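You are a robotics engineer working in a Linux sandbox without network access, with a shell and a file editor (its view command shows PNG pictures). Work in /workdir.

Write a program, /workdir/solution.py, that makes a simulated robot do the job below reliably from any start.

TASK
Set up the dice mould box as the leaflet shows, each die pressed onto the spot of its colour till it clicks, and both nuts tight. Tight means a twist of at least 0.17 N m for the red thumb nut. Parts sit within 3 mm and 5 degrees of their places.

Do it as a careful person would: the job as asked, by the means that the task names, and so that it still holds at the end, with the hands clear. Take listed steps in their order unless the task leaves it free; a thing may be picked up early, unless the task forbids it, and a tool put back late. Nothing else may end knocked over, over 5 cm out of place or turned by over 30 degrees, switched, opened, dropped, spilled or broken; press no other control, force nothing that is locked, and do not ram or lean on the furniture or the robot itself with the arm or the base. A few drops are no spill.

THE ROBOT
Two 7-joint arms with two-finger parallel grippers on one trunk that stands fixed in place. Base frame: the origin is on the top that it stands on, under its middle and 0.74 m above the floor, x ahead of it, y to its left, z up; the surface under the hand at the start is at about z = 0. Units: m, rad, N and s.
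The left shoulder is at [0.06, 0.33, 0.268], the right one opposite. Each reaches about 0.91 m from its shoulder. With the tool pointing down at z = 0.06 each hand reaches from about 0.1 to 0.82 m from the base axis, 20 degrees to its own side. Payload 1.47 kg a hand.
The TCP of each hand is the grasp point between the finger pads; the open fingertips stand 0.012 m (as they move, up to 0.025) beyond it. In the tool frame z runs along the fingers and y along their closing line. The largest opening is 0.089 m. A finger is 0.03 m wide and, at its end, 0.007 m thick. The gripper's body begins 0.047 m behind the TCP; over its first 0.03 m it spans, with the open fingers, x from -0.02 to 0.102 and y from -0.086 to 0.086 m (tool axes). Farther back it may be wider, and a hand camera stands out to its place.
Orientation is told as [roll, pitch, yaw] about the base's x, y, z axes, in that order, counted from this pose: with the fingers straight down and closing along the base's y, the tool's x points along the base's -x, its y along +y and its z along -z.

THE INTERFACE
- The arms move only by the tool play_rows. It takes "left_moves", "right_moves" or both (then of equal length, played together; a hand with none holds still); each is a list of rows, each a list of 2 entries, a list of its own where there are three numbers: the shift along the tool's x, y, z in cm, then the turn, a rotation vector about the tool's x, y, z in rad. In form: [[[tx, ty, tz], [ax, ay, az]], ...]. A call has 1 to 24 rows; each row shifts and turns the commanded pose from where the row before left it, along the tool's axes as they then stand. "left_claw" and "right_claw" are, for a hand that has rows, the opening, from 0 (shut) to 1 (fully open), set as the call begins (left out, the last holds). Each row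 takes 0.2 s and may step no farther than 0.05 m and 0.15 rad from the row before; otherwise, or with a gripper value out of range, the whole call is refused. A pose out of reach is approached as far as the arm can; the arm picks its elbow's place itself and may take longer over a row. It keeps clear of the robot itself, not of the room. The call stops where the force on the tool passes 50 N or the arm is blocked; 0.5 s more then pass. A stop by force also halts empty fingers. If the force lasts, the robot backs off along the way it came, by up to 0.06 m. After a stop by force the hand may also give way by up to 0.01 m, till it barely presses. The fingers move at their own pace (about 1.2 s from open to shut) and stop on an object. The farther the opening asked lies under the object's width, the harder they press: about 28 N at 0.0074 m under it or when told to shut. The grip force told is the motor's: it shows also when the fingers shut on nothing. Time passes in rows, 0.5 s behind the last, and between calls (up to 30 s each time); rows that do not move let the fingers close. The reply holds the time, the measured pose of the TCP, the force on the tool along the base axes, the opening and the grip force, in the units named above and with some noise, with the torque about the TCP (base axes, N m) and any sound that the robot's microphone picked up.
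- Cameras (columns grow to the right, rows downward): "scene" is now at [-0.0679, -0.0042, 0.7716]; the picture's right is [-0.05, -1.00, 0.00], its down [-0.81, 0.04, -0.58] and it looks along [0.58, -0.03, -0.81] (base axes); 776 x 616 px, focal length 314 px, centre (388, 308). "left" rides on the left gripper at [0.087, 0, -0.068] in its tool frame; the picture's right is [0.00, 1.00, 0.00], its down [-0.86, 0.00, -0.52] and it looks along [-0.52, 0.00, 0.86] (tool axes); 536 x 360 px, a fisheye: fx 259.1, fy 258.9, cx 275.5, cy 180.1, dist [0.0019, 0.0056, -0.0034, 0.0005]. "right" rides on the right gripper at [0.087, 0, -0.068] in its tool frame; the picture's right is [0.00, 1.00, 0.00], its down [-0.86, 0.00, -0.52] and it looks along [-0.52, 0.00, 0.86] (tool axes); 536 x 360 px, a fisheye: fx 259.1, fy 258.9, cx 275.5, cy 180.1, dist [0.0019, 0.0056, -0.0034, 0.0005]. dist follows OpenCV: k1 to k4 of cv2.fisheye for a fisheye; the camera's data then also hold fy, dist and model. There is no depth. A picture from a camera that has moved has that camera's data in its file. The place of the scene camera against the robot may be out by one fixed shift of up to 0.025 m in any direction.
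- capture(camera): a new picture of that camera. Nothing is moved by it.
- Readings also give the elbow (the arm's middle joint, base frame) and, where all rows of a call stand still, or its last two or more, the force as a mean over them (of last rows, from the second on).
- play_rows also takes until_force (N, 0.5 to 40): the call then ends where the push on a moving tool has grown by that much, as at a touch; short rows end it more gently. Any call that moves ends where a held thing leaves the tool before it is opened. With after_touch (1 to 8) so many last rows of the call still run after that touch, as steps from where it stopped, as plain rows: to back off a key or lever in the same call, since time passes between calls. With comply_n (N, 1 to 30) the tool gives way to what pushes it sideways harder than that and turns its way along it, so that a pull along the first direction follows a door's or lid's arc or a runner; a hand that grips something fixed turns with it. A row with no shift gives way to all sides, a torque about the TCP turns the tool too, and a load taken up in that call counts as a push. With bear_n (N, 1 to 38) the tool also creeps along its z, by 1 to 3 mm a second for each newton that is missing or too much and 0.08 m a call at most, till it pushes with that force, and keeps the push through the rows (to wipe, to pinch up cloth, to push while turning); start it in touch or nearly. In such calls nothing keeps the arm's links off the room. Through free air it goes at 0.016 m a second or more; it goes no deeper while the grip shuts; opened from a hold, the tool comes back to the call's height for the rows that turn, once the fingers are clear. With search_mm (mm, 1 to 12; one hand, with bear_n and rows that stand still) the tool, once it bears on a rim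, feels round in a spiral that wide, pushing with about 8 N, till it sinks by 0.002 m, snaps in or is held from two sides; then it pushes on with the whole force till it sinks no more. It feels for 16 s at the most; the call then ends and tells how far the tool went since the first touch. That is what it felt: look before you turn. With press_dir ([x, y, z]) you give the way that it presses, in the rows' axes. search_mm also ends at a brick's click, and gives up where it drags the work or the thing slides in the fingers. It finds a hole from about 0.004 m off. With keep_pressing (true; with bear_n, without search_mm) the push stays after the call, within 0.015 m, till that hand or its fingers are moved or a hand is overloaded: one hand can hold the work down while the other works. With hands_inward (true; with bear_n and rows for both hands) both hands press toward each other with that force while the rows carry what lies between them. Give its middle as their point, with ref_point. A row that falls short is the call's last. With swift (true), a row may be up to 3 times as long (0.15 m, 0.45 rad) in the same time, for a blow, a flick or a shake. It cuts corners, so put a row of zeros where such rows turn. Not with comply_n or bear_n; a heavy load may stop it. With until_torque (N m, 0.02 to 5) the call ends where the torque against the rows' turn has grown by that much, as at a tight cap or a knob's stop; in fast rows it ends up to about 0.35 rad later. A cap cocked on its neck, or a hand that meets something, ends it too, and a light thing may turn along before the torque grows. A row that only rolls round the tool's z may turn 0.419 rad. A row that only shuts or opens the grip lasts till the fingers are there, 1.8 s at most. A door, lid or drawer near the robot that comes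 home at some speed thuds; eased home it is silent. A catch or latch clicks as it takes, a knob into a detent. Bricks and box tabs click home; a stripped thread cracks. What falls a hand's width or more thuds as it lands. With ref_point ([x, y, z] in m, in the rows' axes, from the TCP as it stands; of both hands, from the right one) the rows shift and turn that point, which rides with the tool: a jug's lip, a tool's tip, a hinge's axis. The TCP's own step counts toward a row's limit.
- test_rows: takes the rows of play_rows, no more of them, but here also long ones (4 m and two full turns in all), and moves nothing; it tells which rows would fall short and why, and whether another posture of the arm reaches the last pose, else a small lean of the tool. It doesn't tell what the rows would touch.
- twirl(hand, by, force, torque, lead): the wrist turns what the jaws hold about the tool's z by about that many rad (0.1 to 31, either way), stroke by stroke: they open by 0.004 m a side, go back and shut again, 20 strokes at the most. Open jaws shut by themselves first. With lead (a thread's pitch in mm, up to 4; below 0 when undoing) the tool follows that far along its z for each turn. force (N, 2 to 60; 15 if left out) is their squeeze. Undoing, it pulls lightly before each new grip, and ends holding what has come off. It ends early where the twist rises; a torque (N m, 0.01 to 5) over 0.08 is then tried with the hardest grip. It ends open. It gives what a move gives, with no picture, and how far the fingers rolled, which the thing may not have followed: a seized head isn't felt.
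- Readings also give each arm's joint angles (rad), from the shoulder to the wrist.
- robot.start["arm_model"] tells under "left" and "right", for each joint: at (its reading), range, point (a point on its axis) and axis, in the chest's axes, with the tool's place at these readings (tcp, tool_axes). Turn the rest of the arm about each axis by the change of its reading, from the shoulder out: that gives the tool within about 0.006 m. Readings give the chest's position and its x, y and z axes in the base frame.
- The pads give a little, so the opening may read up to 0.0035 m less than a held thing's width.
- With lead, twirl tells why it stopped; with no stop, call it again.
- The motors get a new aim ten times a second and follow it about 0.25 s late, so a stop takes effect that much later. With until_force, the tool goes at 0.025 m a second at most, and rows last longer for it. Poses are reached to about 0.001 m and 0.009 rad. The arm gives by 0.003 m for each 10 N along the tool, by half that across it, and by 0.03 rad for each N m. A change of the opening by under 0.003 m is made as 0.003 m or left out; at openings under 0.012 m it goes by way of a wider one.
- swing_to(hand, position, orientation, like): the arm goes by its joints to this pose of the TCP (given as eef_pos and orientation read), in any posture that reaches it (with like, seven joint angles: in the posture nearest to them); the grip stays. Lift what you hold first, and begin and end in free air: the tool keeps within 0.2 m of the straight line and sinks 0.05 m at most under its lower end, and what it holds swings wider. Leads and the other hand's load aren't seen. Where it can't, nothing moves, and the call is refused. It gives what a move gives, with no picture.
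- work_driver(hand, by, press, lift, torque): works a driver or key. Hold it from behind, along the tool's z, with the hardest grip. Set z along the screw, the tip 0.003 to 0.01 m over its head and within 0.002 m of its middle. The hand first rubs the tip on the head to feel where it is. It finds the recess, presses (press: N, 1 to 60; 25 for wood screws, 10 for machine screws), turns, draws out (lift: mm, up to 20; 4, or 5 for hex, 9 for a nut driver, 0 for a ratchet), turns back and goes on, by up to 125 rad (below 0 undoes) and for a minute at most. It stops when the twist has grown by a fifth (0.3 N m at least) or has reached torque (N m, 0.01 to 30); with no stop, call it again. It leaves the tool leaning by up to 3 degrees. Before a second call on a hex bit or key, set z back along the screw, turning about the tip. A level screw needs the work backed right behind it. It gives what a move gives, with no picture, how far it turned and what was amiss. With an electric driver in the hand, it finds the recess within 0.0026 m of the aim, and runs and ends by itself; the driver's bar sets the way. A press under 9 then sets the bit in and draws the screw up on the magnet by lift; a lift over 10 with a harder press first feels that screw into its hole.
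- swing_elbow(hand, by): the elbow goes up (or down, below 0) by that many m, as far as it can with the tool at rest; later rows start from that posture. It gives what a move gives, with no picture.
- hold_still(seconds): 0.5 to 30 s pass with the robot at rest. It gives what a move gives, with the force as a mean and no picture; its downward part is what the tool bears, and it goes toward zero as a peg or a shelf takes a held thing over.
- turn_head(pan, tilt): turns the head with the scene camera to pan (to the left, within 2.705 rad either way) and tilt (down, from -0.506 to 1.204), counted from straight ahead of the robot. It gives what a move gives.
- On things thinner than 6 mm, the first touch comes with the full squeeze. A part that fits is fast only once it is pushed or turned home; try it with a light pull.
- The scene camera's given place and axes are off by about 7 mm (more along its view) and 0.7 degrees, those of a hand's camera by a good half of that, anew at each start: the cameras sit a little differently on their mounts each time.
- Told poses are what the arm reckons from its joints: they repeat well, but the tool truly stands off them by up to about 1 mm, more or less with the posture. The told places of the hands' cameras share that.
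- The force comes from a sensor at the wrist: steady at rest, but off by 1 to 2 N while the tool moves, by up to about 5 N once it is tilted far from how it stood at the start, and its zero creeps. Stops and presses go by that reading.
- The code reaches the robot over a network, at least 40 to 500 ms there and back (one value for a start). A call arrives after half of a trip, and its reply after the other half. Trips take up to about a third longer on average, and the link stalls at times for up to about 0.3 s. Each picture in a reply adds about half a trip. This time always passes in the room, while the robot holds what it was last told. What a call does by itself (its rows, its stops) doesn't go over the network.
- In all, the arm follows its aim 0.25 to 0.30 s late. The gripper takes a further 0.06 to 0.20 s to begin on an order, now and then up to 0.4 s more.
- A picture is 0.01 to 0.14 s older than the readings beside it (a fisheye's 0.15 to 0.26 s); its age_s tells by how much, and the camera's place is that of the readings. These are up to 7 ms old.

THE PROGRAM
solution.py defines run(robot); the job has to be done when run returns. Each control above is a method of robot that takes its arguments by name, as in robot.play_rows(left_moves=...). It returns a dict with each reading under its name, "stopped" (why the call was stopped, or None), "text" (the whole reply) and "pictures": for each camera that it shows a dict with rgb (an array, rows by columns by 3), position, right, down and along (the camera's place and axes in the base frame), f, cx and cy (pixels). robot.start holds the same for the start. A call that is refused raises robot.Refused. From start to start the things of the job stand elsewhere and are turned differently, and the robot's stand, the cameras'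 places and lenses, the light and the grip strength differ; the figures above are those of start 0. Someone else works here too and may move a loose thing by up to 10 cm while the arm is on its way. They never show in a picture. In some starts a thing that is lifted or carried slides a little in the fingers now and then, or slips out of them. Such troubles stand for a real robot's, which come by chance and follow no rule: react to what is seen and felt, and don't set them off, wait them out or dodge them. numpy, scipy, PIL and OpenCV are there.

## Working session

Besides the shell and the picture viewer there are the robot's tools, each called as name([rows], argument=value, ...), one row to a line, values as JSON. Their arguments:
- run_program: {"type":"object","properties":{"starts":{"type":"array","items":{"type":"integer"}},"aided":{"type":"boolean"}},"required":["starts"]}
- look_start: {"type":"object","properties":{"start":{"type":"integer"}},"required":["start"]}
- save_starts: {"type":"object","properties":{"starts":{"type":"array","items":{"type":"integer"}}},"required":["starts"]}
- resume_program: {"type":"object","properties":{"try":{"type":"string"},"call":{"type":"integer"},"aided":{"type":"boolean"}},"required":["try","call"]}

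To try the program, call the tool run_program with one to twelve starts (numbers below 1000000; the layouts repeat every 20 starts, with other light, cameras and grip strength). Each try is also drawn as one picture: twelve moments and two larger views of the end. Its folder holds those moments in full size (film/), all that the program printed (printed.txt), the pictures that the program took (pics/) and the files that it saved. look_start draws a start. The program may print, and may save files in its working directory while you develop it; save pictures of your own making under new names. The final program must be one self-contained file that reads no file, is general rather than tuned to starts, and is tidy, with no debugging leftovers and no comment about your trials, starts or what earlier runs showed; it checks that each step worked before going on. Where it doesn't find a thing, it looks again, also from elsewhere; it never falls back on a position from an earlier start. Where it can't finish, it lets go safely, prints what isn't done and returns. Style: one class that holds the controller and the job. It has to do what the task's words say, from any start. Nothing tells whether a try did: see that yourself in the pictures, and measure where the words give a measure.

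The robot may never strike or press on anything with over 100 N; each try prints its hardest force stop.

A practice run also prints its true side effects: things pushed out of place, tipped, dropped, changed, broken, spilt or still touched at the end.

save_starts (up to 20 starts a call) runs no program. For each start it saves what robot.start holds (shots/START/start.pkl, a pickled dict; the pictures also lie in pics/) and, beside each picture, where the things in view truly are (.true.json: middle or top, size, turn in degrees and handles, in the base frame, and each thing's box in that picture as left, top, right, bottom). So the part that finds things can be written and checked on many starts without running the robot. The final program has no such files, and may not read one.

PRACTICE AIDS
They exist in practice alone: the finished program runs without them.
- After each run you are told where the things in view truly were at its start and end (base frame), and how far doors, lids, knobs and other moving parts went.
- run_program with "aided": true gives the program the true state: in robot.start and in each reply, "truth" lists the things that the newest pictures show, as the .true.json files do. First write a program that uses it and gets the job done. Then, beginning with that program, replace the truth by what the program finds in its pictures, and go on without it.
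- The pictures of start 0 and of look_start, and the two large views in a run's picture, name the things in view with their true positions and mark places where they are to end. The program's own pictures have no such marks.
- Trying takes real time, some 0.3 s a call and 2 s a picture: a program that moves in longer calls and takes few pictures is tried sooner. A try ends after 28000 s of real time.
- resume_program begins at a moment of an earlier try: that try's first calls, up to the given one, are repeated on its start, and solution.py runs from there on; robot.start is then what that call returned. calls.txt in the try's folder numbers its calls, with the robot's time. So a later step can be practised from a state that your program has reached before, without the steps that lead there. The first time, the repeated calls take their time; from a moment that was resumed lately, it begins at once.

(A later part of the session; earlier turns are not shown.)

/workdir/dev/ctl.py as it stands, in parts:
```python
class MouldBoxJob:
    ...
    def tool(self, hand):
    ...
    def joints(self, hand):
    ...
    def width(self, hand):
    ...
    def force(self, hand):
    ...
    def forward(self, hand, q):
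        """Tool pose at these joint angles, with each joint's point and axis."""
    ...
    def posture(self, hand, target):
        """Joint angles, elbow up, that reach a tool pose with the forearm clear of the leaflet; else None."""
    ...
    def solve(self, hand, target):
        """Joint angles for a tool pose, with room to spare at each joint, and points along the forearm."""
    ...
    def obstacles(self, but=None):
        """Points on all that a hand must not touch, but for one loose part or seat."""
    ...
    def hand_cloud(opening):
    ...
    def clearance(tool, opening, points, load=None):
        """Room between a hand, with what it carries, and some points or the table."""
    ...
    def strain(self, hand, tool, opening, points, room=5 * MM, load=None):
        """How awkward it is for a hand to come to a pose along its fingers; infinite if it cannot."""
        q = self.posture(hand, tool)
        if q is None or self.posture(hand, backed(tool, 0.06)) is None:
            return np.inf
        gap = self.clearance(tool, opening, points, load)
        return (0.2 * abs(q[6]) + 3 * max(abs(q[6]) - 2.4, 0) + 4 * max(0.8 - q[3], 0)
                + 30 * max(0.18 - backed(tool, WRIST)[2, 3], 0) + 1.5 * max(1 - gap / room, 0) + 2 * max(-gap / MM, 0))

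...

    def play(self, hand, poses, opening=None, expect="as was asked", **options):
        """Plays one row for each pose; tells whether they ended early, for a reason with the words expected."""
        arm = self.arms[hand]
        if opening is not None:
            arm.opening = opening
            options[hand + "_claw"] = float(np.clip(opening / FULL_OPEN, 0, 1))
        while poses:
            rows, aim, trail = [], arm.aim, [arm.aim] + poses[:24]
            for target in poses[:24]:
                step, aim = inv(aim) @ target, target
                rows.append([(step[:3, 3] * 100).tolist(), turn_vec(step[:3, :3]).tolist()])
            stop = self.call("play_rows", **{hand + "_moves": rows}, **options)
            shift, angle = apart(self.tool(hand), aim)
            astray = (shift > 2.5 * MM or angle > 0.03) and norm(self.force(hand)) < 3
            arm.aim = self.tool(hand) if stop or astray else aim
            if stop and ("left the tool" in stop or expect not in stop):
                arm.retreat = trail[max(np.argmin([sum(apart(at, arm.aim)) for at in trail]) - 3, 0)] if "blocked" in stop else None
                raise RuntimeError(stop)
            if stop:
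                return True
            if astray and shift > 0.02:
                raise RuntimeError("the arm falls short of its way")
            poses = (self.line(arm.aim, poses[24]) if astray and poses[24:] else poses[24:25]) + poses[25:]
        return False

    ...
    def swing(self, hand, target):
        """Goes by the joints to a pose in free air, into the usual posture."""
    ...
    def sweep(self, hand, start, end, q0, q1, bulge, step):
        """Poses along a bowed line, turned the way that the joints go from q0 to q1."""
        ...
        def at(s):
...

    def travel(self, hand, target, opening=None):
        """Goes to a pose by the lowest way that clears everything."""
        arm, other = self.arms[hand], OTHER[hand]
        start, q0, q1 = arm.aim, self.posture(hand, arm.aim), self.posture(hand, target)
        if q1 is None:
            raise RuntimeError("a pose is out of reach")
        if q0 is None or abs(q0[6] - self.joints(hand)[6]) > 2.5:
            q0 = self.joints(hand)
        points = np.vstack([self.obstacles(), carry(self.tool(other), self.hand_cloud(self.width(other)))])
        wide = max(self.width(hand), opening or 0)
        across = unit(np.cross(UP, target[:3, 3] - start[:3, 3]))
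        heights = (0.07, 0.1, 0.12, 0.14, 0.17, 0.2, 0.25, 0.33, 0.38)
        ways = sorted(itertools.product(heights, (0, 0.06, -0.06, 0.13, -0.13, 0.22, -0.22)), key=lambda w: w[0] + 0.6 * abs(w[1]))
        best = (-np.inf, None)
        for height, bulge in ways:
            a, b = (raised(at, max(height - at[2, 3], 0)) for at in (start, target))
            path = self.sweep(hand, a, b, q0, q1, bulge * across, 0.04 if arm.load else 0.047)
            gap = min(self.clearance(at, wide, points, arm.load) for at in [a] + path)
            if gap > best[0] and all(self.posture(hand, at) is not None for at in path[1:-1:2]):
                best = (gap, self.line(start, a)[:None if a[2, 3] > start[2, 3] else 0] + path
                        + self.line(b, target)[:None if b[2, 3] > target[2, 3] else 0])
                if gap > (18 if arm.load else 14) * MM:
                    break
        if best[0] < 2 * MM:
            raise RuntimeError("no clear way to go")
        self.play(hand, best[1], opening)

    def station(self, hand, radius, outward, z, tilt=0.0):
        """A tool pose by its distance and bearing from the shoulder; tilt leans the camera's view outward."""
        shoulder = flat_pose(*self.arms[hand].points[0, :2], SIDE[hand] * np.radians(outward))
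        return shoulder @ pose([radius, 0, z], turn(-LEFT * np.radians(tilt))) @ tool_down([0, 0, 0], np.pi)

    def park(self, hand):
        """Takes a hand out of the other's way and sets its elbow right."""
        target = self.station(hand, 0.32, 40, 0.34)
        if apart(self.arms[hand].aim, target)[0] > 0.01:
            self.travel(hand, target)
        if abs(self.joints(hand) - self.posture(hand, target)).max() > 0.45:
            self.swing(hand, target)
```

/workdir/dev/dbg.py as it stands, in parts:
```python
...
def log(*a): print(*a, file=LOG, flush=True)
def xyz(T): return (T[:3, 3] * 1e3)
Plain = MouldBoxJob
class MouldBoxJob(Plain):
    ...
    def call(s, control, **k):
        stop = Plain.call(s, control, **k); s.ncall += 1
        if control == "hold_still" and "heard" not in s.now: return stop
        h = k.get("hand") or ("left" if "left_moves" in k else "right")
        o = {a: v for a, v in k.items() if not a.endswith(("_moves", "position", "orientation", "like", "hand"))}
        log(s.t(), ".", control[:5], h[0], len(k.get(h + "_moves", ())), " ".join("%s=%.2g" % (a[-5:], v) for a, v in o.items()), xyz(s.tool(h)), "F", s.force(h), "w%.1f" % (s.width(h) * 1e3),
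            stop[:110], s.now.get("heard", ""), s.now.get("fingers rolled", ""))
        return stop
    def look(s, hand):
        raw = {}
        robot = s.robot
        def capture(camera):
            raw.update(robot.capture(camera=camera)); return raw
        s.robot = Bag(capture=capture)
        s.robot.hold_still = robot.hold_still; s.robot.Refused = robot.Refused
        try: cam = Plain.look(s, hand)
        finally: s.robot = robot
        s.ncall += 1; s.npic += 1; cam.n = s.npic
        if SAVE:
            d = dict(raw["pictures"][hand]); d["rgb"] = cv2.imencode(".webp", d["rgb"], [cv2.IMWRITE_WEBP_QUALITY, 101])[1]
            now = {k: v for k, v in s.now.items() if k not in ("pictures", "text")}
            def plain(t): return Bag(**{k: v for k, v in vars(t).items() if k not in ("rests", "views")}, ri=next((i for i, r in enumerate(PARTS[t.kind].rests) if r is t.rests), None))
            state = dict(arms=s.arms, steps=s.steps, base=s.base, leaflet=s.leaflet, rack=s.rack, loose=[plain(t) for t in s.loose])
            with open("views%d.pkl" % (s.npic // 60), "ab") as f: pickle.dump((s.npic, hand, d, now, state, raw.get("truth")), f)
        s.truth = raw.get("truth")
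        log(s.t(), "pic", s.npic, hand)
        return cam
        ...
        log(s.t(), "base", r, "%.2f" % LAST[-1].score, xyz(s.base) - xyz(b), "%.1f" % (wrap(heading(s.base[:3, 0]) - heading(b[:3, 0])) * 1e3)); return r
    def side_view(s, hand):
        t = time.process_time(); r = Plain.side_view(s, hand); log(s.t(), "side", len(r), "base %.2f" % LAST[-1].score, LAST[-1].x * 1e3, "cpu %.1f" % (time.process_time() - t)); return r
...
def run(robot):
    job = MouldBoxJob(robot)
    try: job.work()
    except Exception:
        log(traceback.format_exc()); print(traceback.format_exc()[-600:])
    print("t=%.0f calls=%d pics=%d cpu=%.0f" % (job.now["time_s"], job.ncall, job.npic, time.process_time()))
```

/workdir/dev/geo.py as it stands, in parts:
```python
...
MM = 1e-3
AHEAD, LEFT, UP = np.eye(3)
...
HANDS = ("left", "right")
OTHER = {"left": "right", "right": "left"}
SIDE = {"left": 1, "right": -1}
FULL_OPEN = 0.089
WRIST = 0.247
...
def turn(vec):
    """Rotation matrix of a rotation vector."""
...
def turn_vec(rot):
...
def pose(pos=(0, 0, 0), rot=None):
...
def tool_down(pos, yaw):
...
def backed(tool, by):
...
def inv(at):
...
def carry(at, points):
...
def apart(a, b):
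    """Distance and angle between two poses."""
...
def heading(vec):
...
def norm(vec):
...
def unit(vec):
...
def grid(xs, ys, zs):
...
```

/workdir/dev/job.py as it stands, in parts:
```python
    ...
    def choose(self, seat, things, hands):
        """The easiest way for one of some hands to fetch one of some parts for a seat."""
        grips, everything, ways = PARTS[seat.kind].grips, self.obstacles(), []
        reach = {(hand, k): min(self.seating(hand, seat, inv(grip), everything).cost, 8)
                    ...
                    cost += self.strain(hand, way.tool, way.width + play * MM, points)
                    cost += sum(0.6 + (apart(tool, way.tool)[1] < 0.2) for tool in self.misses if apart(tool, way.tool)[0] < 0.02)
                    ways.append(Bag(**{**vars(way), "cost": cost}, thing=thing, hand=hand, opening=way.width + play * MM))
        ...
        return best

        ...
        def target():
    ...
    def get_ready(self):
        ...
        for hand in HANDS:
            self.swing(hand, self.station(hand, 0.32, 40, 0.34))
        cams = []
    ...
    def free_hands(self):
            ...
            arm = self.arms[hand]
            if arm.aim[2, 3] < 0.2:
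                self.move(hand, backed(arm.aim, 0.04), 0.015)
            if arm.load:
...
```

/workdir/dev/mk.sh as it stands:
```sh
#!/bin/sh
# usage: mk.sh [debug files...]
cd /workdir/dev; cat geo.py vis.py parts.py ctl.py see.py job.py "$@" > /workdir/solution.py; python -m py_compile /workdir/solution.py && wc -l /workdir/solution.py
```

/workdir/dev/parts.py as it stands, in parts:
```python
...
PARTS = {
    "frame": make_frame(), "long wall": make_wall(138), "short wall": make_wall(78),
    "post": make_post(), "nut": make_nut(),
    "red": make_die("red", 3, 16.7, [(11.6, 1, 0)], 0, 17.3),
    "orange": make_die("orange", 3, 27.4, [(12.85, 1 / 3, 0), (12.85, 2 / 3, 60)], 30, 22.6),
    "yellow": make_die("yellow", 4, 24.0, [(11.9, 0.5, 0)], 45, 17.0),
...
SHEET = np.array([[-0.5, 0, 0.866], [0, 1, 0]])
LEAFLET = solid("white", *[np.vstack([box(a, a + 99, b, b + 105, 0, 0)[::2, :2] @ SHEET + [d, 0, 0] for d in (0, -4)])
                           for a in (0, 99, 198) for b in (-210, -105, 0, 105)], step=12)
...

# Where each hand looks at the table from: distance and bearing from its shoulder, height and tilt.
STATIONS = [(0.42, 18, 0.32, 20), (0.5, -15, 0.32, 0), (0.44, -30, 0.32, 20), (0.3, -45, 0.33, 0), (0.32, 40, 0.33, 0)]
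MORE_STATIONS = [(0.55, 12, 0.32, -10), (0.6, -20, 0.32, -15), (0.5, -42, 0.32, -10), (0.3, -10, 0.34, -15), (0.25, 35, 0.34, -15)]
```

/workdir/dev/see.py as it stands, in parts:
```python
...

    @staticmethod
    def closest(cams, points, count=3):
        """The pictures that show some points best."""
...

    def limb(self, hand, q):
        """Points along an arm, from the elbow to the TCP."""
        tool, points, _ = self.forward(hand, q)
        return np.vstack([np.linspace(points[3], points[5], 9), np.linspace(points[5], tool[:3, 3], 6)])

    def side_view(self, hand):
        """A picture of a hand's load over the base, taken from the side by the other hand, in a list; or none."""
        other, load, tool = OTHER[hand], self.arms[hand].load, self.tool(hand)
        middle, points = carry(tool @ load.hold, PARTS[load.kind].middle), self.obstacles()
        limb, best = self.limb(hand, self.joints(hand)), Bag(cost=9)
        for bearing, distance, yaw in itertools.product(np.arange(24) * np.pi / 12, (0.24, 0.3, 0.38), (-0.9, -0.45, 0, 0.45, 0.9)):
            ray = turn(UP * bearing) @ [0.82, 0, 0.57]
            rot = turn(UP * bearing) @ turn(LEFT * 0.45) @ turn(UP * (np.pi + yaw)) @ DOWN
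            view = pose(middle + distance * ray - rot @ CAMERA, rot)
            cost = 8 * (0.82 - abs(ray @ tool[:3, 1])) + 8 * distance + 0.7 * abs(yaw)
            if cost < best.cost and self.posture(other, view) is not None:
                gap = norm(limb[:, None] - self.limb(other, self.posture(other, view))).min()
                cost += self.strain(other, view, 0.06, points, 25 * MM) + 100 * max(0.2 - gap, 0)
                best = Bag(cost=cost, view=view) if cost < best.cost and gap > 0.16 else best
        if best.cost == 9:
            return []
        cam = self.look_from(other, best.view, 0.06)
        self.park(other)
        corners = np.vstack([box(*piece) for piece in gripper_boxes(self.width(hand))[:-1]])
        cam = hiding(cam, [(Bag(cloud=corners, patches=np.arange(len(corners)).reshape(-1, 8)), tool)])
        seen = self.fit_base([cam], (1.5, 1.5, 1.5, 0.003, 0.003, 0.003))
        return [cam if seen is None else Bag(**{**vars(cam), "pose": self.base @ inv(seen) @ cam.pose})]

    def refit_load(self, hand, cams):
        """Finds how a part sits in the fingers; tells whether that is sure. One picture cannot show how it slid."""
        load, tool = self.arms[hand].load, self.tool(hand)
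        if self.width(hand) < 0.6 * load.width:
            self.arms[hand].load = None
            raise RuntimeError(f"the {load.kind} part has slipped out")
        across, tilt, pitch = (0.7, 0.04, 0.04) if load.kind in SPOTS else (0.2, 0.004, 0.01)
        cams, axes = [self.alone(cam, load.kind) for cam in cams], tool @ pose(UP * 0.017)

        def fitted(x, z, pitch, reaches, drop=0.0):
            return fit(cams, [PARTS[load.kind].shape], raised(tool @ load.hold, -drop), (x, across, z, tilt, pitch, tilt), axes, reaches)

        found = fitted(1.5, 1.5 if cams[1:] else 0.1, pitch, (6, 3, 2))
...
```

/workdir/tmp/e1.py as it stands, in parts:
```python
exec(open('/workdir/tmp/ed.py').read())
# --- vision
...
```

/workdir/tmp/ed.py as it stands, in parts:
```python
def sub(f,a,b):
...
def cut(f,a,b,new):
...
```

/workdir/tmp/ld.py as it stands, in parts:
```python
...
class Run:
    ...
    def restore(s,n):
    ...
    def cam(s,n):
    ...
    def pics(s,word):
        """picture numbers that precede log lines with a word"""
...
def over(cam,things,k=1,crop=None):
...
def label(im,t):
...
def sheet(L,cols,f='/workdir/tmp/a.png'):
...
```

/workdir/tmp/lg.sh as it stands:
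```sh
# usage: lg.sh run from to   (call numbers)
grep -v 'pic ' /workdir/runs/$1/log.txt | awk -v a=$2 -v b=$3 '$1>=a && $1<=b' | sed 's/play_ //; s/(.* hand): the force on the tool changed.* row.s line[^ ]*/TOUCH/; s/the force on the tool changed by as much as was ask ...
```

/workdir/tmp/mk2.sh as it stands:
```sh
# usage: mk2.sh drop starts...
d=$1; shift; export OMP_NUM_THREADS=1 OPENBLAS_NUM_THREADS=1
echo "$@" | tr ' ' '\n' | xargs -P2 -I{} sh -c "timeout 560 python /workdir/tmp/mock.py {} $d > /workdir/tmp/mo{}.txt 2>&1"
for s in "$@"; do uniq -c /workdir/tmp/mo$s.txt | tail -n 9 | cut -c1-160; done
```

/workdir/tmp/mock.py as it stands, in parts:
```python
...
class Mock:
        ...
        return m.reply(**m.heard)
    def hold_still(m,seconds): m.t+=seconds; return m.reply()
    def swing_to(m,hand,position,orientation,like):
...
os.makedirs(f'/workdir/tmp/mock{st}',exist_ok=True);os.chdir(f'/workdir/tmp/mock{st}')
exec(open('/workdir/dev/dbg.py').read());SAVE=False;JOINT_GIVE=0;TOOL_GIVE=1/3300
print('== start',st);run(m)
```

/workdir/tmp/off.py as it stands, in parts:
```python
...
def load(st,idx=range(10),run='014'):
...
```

```bash
cd /workdir && sh dev/mk.sh dbg.py && cmp solution.py tmp/sol_019.py && echo same && ls runs | tail -8 && cat tmp/ed.py && free -m | head -2 && df -h /workdir | tail -1
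```

```text
1735 /workdir/solution.py
same
018_start3
018_start5
019_start0
019_start11
019_start14
019_start18
020_start18
021_start11
def sub(f,a,b):
    f='/workdir/dev/'+f+'.py';s=open(f).read(); assert s.count(a)==1,(f,s.count(a),a); open(f,'w').write(s.replace(a,b))
def cut(f,a,b,new):
    f='/workdir/dev/'+f+'.py';s=open(f).read(); assert s.count(a)==1,(f,s.count(a),a); i=s.index(a);j=len(s) if b is None else s.index(b,i+1); open(f,'w').write(s[:i]+new+s[j:])
               total        used        free      shared  buff/cache   available
Mem:            3984         306        3765          13          73        3677
/dev/vda        252G  2.5G   79G   3% /
```

```bash
cd /workdir && cat > tmp/z5.py <<'E'
exec(open('/workdir/tmp/ld.py').read())
np.set_printoptions(precision=2)
import os
def top(j): return carry(j.leaflet,grid((297,),np.linspace(-210,210,43),(0,))[:,:2]@SHEET*MM)
def gaps(j,h,q):
    _,P,_=j.forward(h,q);t=top(j)
    return [norm(np.linspace(a,b,20)[:,None]-t).min()*1e3 for a,b in ((P[1],P[2]),(P[3],P[5]))]
rows=[];flips=0;tot=0
for name in sorted(os.listdir('/workdir/runs')):
    if name[:3] not in('018','019') or not glob.glob(f'/workdir/runs/{name}/views*'): continue
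    r=Run(name)
    for n in sorted(r.V):
        if n<23: continue
        _,h,d,now,state,_=r.V[n];j=r.job;j.now=now;j.leaflet=state['leaflet']
        q=j.joints(h);q0=j.solve(h,j.tool(h))[0]
        if q0 is None: continue
        tot+=1
        if q[5]<0.2: print('flip',name,n,h,q[:6],q0[:6])
        rows.append((gaps(j,h,q)[0],gaps(j,h,q0)[0],name,n,h,j.tool(h)[:3,3]))
rows.sort(key=lambda x:x[0])
for x in rows[:14]: print('%.0f nominal %.0f'%x[:2],*x[2:])
r=Run('019_start11');j=r.restore(129)
for lean in (0,.35,-.35):
  for p in ([.516,.25,.123],[.452,.281,.063],[.522,.27,.12]):
    q=j.solve('right',tool_down(p,np.pi/2)@pose(rot=turn(LEFT*lean)))[0]
    print(lean,p,q if q is None else (q[:6],np.array(gaps(j,'right',q))))
E
export OMP_NUM_THREADS=1 OPENBLAS_NUM_THREADS=1; timeout 500 python tmp/z5.py
```

```text
flip 018_start0 28 left [ 0.85  1.16  0.51  1.25 -0.08  0.09] [1.22 1.09 0.   1.15 1.09 0.27]
flip 018_start0 44 right [ 0.87  1.17  0.5   1.23 -0.09  0.14] [1.22 1.1  0.   1.14 1.   0.29]
flip 018_start0 49 left [1.01 0.69 0.31 1.7  0.69 0.1 ] [1.27 0.68 0.   1.64 1.11 0.22]
flip 018_start0 83 right [ 0.56  1.06  0.83  1.65  0.41 -0.18] [1.18 0.84 0.   1.48 1.8  0.32]
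flip 018_start11 25 left [0.9  0.72 0.41 1.71 0.29 0.08] [1.27 0.69 0.   1.63 1.02 0.23]
flip 018_start11 48 right [ 0.34  0.98  0.89  1.98  0.3  -0.26] [1.11 0.68 0.   1.78 1.91 0.36]
flip 018_start11 62 right [0.67 0.7  0.58 1.85 1.14 0.02] [1.14 0.62 0.   1.81 1.55 0.29]
flip 019_start11 37 right [ 0.33  1.02  0.98  1.93  0.68 -0.27] [1.12 0.69 0.   1.78 1.92 0.36]
flip 019_start11 106 right [ 0.44  0.88  0.68  1.97 -0.17 -0.18] [1.14 0.69 0.   1.77 1.73 0.3 ]
flip 019_start14 28 left [0.78 0.81 0.52 1.68 1.07 0.03] [1.17 0.74 0.   1.63 1.53 0.28]
flip 019_start14 44 left [0.85 0.85 0.43 1.64 1.12 0.04] [1.18 0.81 0.   1.59 1.51 0.27]
flip 019_start14 97 right [0.87 0.67 0.35 1.75 1.24 0.16] [1.14 0.64 0.   1.73 1.46 0.32]
58 nominal 61 018_start0 27 left [ 0.53 -0.21  0.08]
62 nominal 80 019_start0 87 left [ 0.39 -0.3   0.08]
62 nominal 64 019_start0 27 left [ 0.53 -0.21  0.08]
63 nominal 85 018_start0 28 left [ 0.34 -0.42  0.05]
71 nominal 77 018_start14 25 left [ 0.59 -0.26  0.09]
71 nominal 77 019_start14 25 left [ 0.59 -0.26  0.09]
75 nominal 91 018_start0 41 left [ 0.31 -0.41  0.08]
77 nominal 82 019_start14 41 left [ 0.59 -0.26  0.09]
80 nominal 84 019_start14 37 left [ 0.59 -0.25  0.09]
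84 nominal 86 019_start14 307 left [ 0.59 -0.25  0.09]
84 nominal 85 018_start0 44 right [0.34 0.43 0.05]
84 nominal 96 019_start14 132 left [ 0.55 -0.23  0.06]
87 nominal 95 018_start14 28 left [ 0.44 -0.37  0.07]
88 nominal 106 019_start11 37 right [0.34 0.28 0.04]
0 [0.516, 0.25, 0.123] None
0 [0.452, 0.281, 0.063] None
0 [0.522, 0.27, 0.12] None
0.35 [0.516, 0.25, 0.123] None
0.35 [0.452, 0.281, 0.063] None
0.35 [0.522, 0.27, 0.12] None
-0.35 [0.516, 0.25, 0.123] (array([0.85, 0.87, 0.  , 1.15, 0.3 , 0.88]), array([ 88.91, 180.44]))
-0.35 [0.452, 0.281, 0.063] (array([0.96, 0.89, 0.  , 1.3 , 0.32, 0.69]), array([ 88.56, 162.99]))
-0.35 [0.522, 0.27, 0.12] (array([0.86, 0.97, 0.  , 0.97, 0.28, 0.94]), array([ 79.35, 160.58]))
```

```bash
cd /workdir && sh tmp/lg.sh 019_start11 355 359 200; sh tmp/lg.sh 019_start11 396 400 200; sh tmp/lg.sh 019_start11 533 537 200; sh tmp/lg.sh 019_start0 585 602 200; cat > tmp/z6.py <<'E'
exec(open('/workdir/tmp/ld.py').read())
r=Run('019_start11');L=[]
for n in (56,67,104):
    j=r.restore(n);c=r.cam(n)
    L.append(label(over(c,[(LEAFLET,j.leaflet)]),str(n)))
    t=[t for t in j.loose if t.kind=='blue'][0]
    if n==67:
        pts=j.obstacles(t)
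        for g in (j.grasps,j.rough_grasps):
            W=sorted(((w.cost+j.strain(h,w.tool,w.width+p*MM,pts),h,p,w) for w in g(t) for h in HANDS for p in(16,8)),key=lambda x:x[0])
            for c_,h,p,w in W[:5]: print(g.__name__,'%.1f'%c_,h,p,w.tool[:3,3]*1e3,w.tool[:3,2]*10,w.tool[:3,0]*10,'gap %.1f'%(j.clearance(w.tool,w.width+p*MM,pts)*1e3))
r=Run('019_start0')
for n,l in r.pics('load'):
    if 'frame' in l:
        j=r.restore(n);c=r.cam(n);a=j.arms[c.hand]
        L.append(label(over(c,[(PARTS['frame'].shape,c.tool@a.load.hold)]),'frame %d'%n))
sheet(L,2)
E
export OMP_NUM_THREADS=1 OPENBLAS_NUM_THREADS=1; timeout 500 python tmp/z6.py
```

```text
 355 598.4 inspect blue 0.78 [ 0.1 0. -0.3] truth [-0. -0.5 0.3]
 355 598.4 choose blue left False 14.5 [ 313.7 -246.1 26.3] open 34
 356 600.0 . l 1 _claw=0.38 [ 314.1 -247.5 66.4] F [ 1.9 -1. 1.8] w33.7 
 357 601.6 . l 13 force=5 [ 314.1 -246.8 58.3] F [1.3 0. 0.2] w34.0 row 5 (left hand): TOUCH
 358 602.6 . l 2 [ 313. -247.3 88.7] F [ 0.4 -0.3 -0.2] w34.0 
 358 602.6 !! fill the fingers met something
 358 602.6 free_hands
 359 604.0 . l 4 [ 312.8 -246.6 128.8] F [ 0.6 -0.4 0.3] w34.0 
 396 655.8 inspect blue 0.68 [ 0.2 -0.7 -0.2] truth [-0.5 -0.1 0.6]
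 396 655.8 choose blue right False 13.2 [ 314.3 -246.6 26. ] open 34
 397 657.4 . r 1 _claw=0.38 [ 314.2 -247.3 65.8] F [-0.4 -0.6 0.6] w34.0 
 398 659.2 . r 13 force=5 [ 314.8 -246.6 53.7] F [-0.6 -0.8 0.3] w34.0 row 7 (right hand): TOUCH
 399 660.2 . r 2 [ 314.7 -246.5 84.6] F [-0.3 -0.6 0.2] w34.0 
 399 660.2 !! fill the fingers met something
 399 660.2 free_hands
 400 661.6 . r 4 [ 314.4 -247.2 124.2] F [-0.7 -0.7 0.2] w34.0 
 533 853.8 inspect blue 0.71 [ 0.6 -0.6 0.1] truth [-1. -0.5 0. ]
 533 853.8 choose blue right False 16.9 [ 337. -224.6 27.6] open 37
 534 855.4 . r 1 _claw=0.42 [ 336.8 -224.6 68.3] F [ 0. -0.9 1.1] w36.6 
 535 858.6 . r 13 force=5 [ 337. -225. 27.5] F [-0.1 -0.7 0.5] w36.6 
 536 860.0 . r 1 _claw=0 [ 337. -225. 27.3] F [-0.3 -0.6 0.6] w21.1 
 536 860.0 meeting None cpu 0.0
 536 860.0 set_down right
 537 864.3 . r 13 [434.3 10.2 47.1] F [-0.4 -0.6 0.8] w21.1 
 585 968.2 inspect frame 0.86 [ 0. 0.5 -1. ] truth [ 0.6 -0.5 0.2]
 585 968.2 choose frame left True 0.4 [ 387.7 -298. 26.6] open 34
 586 969.6 . l 1 _claw=0.38 [ 388.3 -298.7 66.6] F [-0.1 0.7 -0.1] w33.8 
 587 972.8 . l 13 force=5 [ 388.3 -298.9 26.1] F [-0.2 0.4 0. ] w33.8 
 588 974.1 . l 1 _claw=0 [ 388.3 -298.9 26. ] F [-0.1 0.5 0.2] w18.0 
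 588 974.1 put_in left frame
 589 979.7 . l 24 [542.8 -37.1 140.1] F [-0.2 0.6 -0.8] w18.0 
 590 980.7 . l 2 [547.2 -29.4 135.4] F [-0.1 0.3 -0.9] w18.0 
 592 981.7 base True 0.43 [ 0.4 -0.3 -0. ] 0.3
 592 981.7 load frame 1 True 0.31 [-0.1 -0.8 0. -0. -3.4 -0.9] truth [ 0.7 -0.7 -7.2]
 592 981.7 lower_in left 0.024
 593 983.7 . l 6 force=5 [547.7 -30.5 118.6] F [ 0. 0.6 -0.8] w18.0 
 594 984.5 . l 1 [547.7 -30.6 118.9] F [ 0. 1. -1.] w18.0 
 595 985.2 . l 1 [548.9 -30.6 119.4] F [-0.5 1. -0.8] w18.0 
 596 987.6 . l 9 force=4 [549. -30.8 105.9] F [-0.2 0.5 -0.8] w18.0 
 597 989.8 . l 8 force=5 [549.3 -30.8 94.5] F [-0.2 0.4 -0.4] w18.0 row 8 (left hand): TOUCH
 598 1006.9 . l 2 ear_n=8 ch_mm=3 [545.6 -28.8 93.8] F [-1.1 0.4 6.6] w18.0 
 598 1006.9 lower_in -> False
 599 1008.3 . l 4 [547.8 -29.1 136. ] F [-0.3 0.4 -1.1] w18.0 
 601 1009.3 base False 0.24 [0. 0. 0.] 0.0
 601 1009.3 !! put_in the base is not where it was
 601 1009.3 !! fill the base is not where it was
 601 1009.3 free_hands
 602 1010.9 . l 4 [547.9 -29.3 176.2] F [-0.1 0.3 -1.1] w18.0 
 602 1010.9 set_down left
grasps 7.2 right 16 [ 319.  -242.1   28.9] [-2.  -2.2 -9.6] [ 6.5  7.  -3. ] gap -2.2
grasps 7.2 left 8 [ 336. -224.   27.] [  0.  -0. -10.] [-6.8 -7.3  0. ] gap 8.9
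grasps 7.3 left 16 [ 336. -224.   27.] [  0.  -0. -10.] [-6.8 -7.3  0. ] gap 4.9
grasps 7.4 left 16 [ 319.  -242.1   28.9] [-2.  -2.2 -9.6] [ 6.5  7.  -3. ] gap -2.2
grasps 7.9 right 8 [ 336. -224.   27.] [  0.  -0. -10.] [6.8 7.3 0. ] gap 8.9
rough_grasps 6.5 right 16 [ 336.9 -223.3   29.2] [-2.4 -2.4 -9.4] [ 6.6  6.6 -3.4] gap 6.2
rough_grasps 6.5 right 8 [ 336.9 -223.3   29.2] [-2.4 -2.4 -9.4] [ 6.6  6.6 -3.4] gap 6.5
rough_grasps 6.8 left 16 [ 336.9 -223.3   29.2] [-2.4 -2.4 -9.4] [ 6.6  6.6 -3.4] gap 6.2
rough_grasps 6.8 left 8 [ 336.9 -223.3   29.2] [-2.4 -2.4 -9.4] [ 6.6  6.6 -3.4] gap 6.5
rough_grasps 6.8 left 16 [ 336.9 -223.3   29.2] [-2.4 -2.4 -9.4] [-6.6 -6.6  3.4] gap 6.2
```

View /workdir/tmp/a.png

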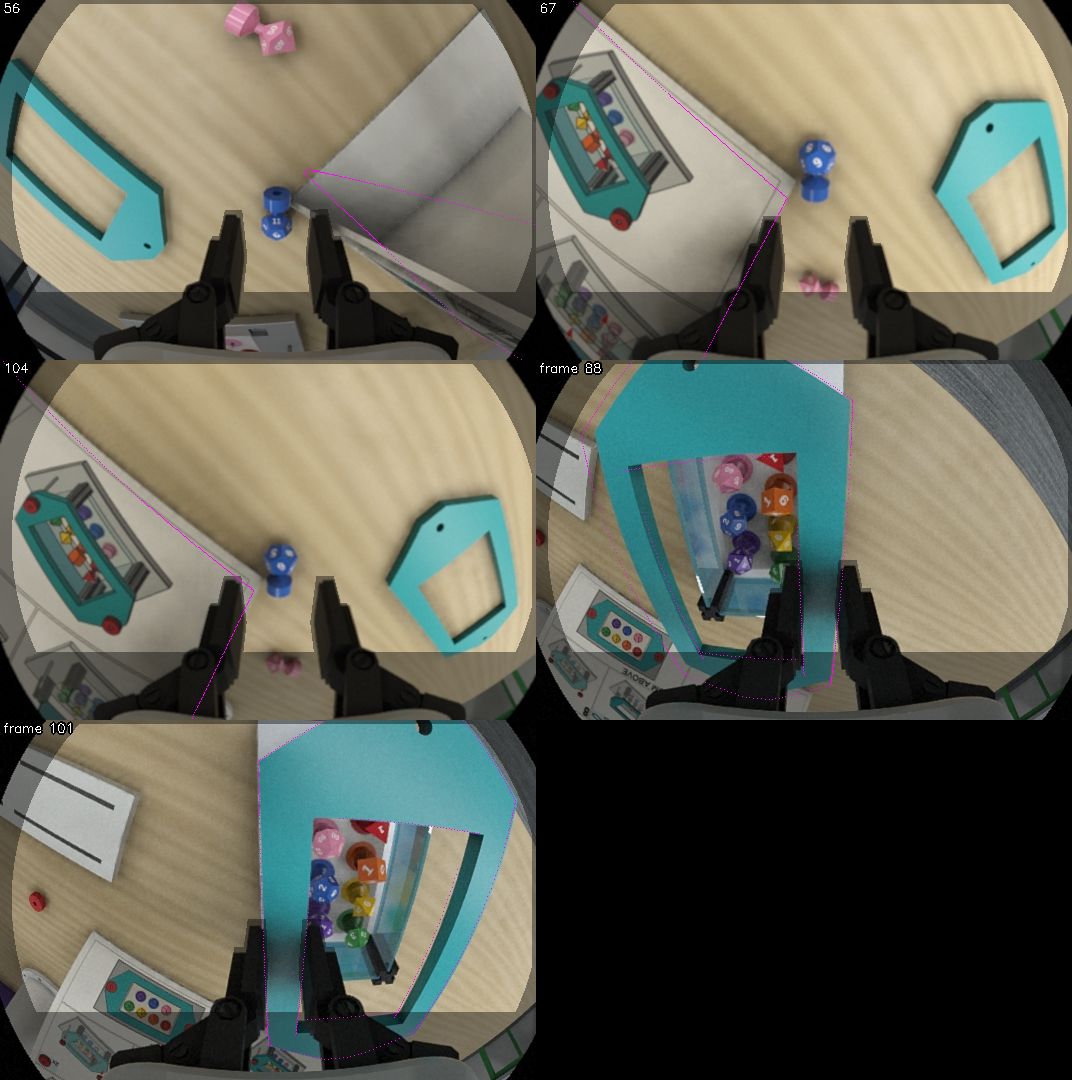

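```bash
cd /workdir && cp -r dev old/dev_019 && cat > tmp/p1.py <<'E'
exec(open('/workdir/tmp/ed.py').read())
# strain: keep the wrist bent
sub('ctl','''        return (0.2 * abs(q[6]) + 3 * max(abs(q[6]) - 2.4, 0) + 4 * max(0.8 - q[3], 0)
''','''        return (0.2 * abs(q[6]) + 3 * max(abs(q[6]) - 2.4, 0) + 4 * max(0.8 - q[3], 0) + 3 * max(0.55 - q[5], 0)
''')
cut('ctl','''    def play(self, hand, poses''','''    @staticmethod
    def line(''','''    def rows(self, hand, poses):
        """The rows that lead a hand through some poses, as an argument for the robot."""
        steps = [inv(a) @ b for a, b in zip([self.arms[hand].aim] + poses, poses)]
        return {hand + "_moves": [[(step[:3, 3] * 100).tolist(), turn_vec(step[:3, :3]).tolist()] for step in steps]}

    def in_reach(self, hand, poses):
        """Asks the robot whether the arm, as it stands now, can follow some poses."""
        try:
            return "fall short" not in self.robot.test_rows(**self.rows(hand, poses[::-(len(poses) // 24 + 1)][::-1]))["text"]
        except self.robot.Refused:
            return False

    def play(self, hand, poses, opening=None, expect="as was asked", **options):
        """Plays one row for each pose; tells whether they ended early, for a reason with the words expected."""
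        arm = self.arms[hand]
        if opening is not None:
            arm.opening = opening
            options[hand + "_claw"] = float(np.clip(opening / FULL_OPEN, 0, 1))
        while poses:
            trail = [arm.aim] + poses[:24]
            stop = self.call("play_rows", **self.rows(hand, poses[:24]), **options)
            shift, angle = apart(self.tool(hand), trail[-1])
            astray = (shift > 2.5 * MM or angle > 0.03) and norm(self.force(hand)) < 3
            arm.aim = self.tool(hand) if stop or astray else trail[-1]
            if not stop and astray and shift > 0.02:
                stop = "the arm was blocked short of its way"
            if stop and ("left the tool" in stop or expect not in stop):
                if "blocked" in stop:
                    arm.retreat = trail[max(np.argmin([sum(apart(at, arm.aim)) for at in trail]) - 3, 0)]
                raise RuntimeError(stop)
            if stop:
                return True
            poses = (self.line(arm.aim, poses[24]) if astray and poses[24:] else poses[24:25]) + poses[25:]
        return False

''')
cut('ctl','''    def travel(self, hand''','''    def station(''','''    def limb(self, hand, q):
        """Points along an arm, from the elbow to the TCP."""
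        tool, points, _ = self.forward(hand, q)
        return np.vstack([np.linspace(points[3], points[5], 9), np.linspace(points[5], tool[:3, 3], 6)])

    def arm_gap(self, hand, q):
        """How far an arm at these joint angles is from the other one."""
        return norm(self.limb(hand, q)[:, None] - self.limb(OTHER[hand], self.joints(OTHER[hand]))).min()

    def face(self, hand, target):
        """Swings a parked arm round towards a low pose, since rows alone would let its elbow sag aside."""
        arm = self.arms[hand]
        outward = SIDE[hand] * np.degrees(heading(backed(target, WRIST)[:3, 3] - arm.points[0]))
        if apart(arm.aim, self.station(hand, *PARK))[0] < 0.01 and target[2, 3] < 0.22 and outward < 15:
            arc = [self.station(hand, PARK[0], bearing, 0.36) for bearing in np.linspace(PARK[1], max(outward, -60), 5)]
            if all(q is not None and self.arm_gap(hand, q) > 0.22 for q in (self.posture(hand, at) for at in arc)):
                self.swing(hand, arc[-1])

    def routes(self, hand, target, opening):
        """Ways to a pose, the lowest and straightest first, each with the room that it leaves."""
        arm, other = self.arms[hand], OTHER[hand]
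        start, q0, q1 = arm.aim, self.posture(hand, arm.aim), self.posture(hand, target)
        if q0 is None or abs(q0[6] - self.joints(hand)[6]) > 2.5:
            q0 = self.joints(hand)
        points = np.vstack([self.obstacles(), carry(self.tool(other), self.hand_cloud(self.width(other)))])
        across = unit(np.cross(UP, target[:3, 3] - start[:3, 3]))
        heights, bulges = (0.07, 0.1, 0.12, 0.14, 0.17, 0.2, 0.25, 0.33, 0.38), (0, 0.06, -0.06, 0.13, -0.13, 0.22, -0.22)
        slants = (0, 1)[:1 + (max(start[2, 2], target[2, 2]) > -0.98)]
        for height, bulge, slant in sorted(itertools.product(heights, bulges, slants), key=lambda w: w[0] + 0.6 * abs(w[1]) + 0.12 * w[2]):
            a, b = ((backed if slant else raised)(at, max(height - at[2, 3], 0)) for at in (start, target))
            path = self.sweep(hand, a, b, q0, q1, bulge * across, 0.04 if arm.load else 0.047)
            gap = min(self.clearance(at, opening, points, arm.load) for at in [a] + path)
            if gap > 2 * MM and all(self.posture(hand, at) is not None for at in path[1:-1:2]):
                yield Bag(gap=gap, poses=self.line(start, a) * (start[2, 3] < height) + path + self.line(b, target) * (target[2, 3] < height))

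    def travel(self, hand, target, opening=None):
        """Goes to a pose by the lowest way that clears everything and that the arm can follow."""
        if self.posture(hand, target) is None:
            raise RuntimeError("a pose is out of reach")
        self.face(hand, target)
        tight, doubtful = [], []
        for route in self.routes(hand, target, max(self.width(hand), opening or 0)):
            if route.gap < (18 if self.arms[hand].load else 14) * MM:
                tight.append(route)
            elif len(doubtful) < 20 and self.in_reach(hand, route.poses):
                return self.play(hand, route.poses, opening)
            else:
                doubtful.append(route)
        tight.sort(key=lambda route: -route.gap)
        if not tight + doubtful:
            raise RuntimeError("no clear way to go")
        self.play(hand, next((route for route in tight[:20] if self.in_reach(hand, route.poses)), (doubtful + tight)[0]).poses, opening)

''')
sub('ctl','''        target = self.station(hand, 0.32, 40, 0.34)
''','''        target = self.station(hand, *PARK)
''')
sub('ctl','''self.line(start, a) * (start[2, 3] < height) + path + self.line(b, target) * (target[2, 3] < height))''','''self.line(start, a) * int(start[2, 3] < height) + path + self.line(b, target) * int(target[2, 3] < height))''')
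sub('job','''            self.swing(hand, self.station(hand, 0.32, 40, 0.34))''','''            self.swing(hand, self.station(hand, *PARK))''')
sub('parts','''# Where each hand looks at the table from: distance and bearing from its shoulder, height and tilt.
''','''# Where each hand waits and looks at the table from: distance and bearing from its shoulder, height and tilt.
PARK = (0.32, 40, 0.34)
''')
cut('see','''    def limb(self, hand, q):''','''    def side_view(''','')
sub('see','''        limb, best = self.limb(hand, self.joints(hand)), Bag(cost=9)
''','''        best = Bag(cost=9)
''')
sub('see','''                gap = norm(limb[:, None] - self.limb(other, self.posture(other, view))).min()
''','''                gap = self.arm_gap(other, self.posture(other, view))
''')
sub('job','''            if arm.aim[2, 3] < 0.2:
''','''            if arm.aim[2, 3] < 0.2 and self.in_reach(hand, [backed(arm.aim, 0.04)]):
''')
sub('job','''cost += sum(0.6 + (apart(tool, way.tool)[1] < 0.2) for tool in self.misses if apart(tool, way.tool)[0] < 0.02)''',
 '''cost += sum(2.5 + 2 * (apart(tool, way.tool)[1] < 0.2) for tool in self.misses if apart(tool, way.tool)[0] < 0.015)''')
# debug: joints, tests
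sub('dbg','''stop[:110], s.now.get("heard", ""), s.now.get("fingers rolled", ""))''','''stop[:110], s.now.get("heard", ""), s.now.get("fingers rolled", ""), "q" + ",".join("%.1f" % v for v in s.joints(h)[:6]) if control == "swing_to" or "blocked" in stop or len(k.get(h + "_moves", ())) > 13 else "")''')
sub('dbg','''    def look(s, hand):''','''    def in_reach(s, hand, poses):
        r = Plain.in_reach(s, hand, poses); s.ncall += 1
        if not r: log(s.t(), "test fails", hand, xyz(poses[-1]), "top %.2f" % max(p[2, 3] for p in poses))
        return r
    def look(s, hand):''')
sub('dbg','''time.process_time()))
'''.replace('\n',''),'''time.process_time()))''') if 0 else None
E
python tmp/p1.py && python - <<'E'
s=open('/workdir/tmp/mock.py').read()
s=s.replace("    def hold_still(m,seconds)","    def test_rows(m,**k): assert all(1<=len(v)<=24 for v in k.values()); return {'text':'every row is in reach'}\n    def hold_still(m,seconds)")
open('/workdir/tmp/mock.py','w').write(s)
s=open('/workdir/dev/dbg.py').read()
s=s.replace('''print("t=%.0f calls=%d pics=%d cpu=%.0f" % (job.now["time_s"], job.ncall, job.npic, time.process_time()))''','''import resource
    print("t=%.0f calls=%d pics=%d cpu=%.0f mem=%.0f" % (job.now["time_s"], job.ncall, job.npic, time.process_time(), resource.getrusage(resource.RUSAGE_SELF).ru_maxrss / 1e3))''')
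open('/workdir/dev/dbg.py','w').write(s)
E
sh dev/mk.sh dbg.py; cat runs/020_start18/calls.txt | tail -12; cat tmp/off.py; time sh tmp/mk2.sh 0 11 18
```

```text
1772 /workdir/solution.py
79 132.2 s play_rows
80 135.5 s play_rows
81 136.9 s play_rows
82 137.1 s test_rows
83 137.2 s test_rows
84 137.3 s test_rows
85 137.3 s test_rows
86 137.4 s test_rows
87 138.5 s play_rows
88 141.3 s play_rows
89 142.5 s swing_elbow
90 143.4 s swing_elbow
import pickle,json,time,sys
for f in ('geo','vis','parts'): exec(open(f'/workdir/dev/{f}.py').read())
exec(open('/workdir/dev/ctl.py').read()+open('/workdir/dev/see.py').read())
np.set_printoptions(precision=2,suppress=True,linewidth=170)
def truth(st):
    out={}
    for c in ('scene','left','right'):
        for t in json.load(open(f'/workdir/shots/{st%20}/pics/000_{c}.true.json'))['things']: out[(t['name'],tuple(t['centre']))]=t
    return list(out.values())
def load(st,idx=range(10),run='014'):
    V=pickle.load(open(f'/workdir/runs/{run}_start{st}/views.pkl','rb'));r=Bag(start=pickle.load(open(f'/workdir/shots/{st}/start.pkl','rb')))
    s=MouldBoxJob(r);C=[];r.hold_still=lambda seconds:s.now
    for i in idx:
        h,d,now=V[i];s.now=now;r.capture=lambda camera:{'pictures':{h:d}};C.append(s.look(h))
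    return s,C
def over(cam,things,k=1):
    im=(cv2.resize(cam.rgb**.8*(.6+.4*cam.clear[...,None]),None,fx=k,fy=k,interpolation=cv2.INTER_CUBIC).clip(0,1)*255).astype('uint8')
    for sh,T in things:
        P=carry(T,sh.points);a,b,t=outline(cam,P,sh)
        for p in ((project(cam,P[a]+t*(P[b]-P[a]))+.5)*k-.5)[::2 if k==1 else 1]:
            i,j=int(round(p[1])),int(round(p[0]))
            if 0<=i<im.shape[0] and 0<=j<im.shape[1]: im[i,j]=(255,0,255)
    return im
def sheet(L,cols,f='/workdir/tmp/a.png'):
    h=max(i.shape[0] for i in L);w=max(i.shape[1] for i in L)
    L=[np.pad(i,((0,h-i.shape[0]),(0,w-i.shape[1]),(0,0))) for i in L];L+=[L[0]*0]*(-len(L)%cols)
    cv2.imwrite(f,np.vstack([np.hstack(L[i:i+cols]) for i in range(0,len(L),cols)])[...,::-1])
def xyy(T): return None if T is None else np.r_[T[:2,3]*1e3,np.degrees(heading(T[:3,0]))].round(0)
      1 == start 11
      1 Done.
      1 t=1292 calls=716 pics=87 cpu=42 mem=752
      1 == start 18
      1 Done.
      1 t=1413 calls=807 pics=90 cpu=54 mem=751
real	0m54.138s
user	1m34.544s
sys	0m1.310s
```

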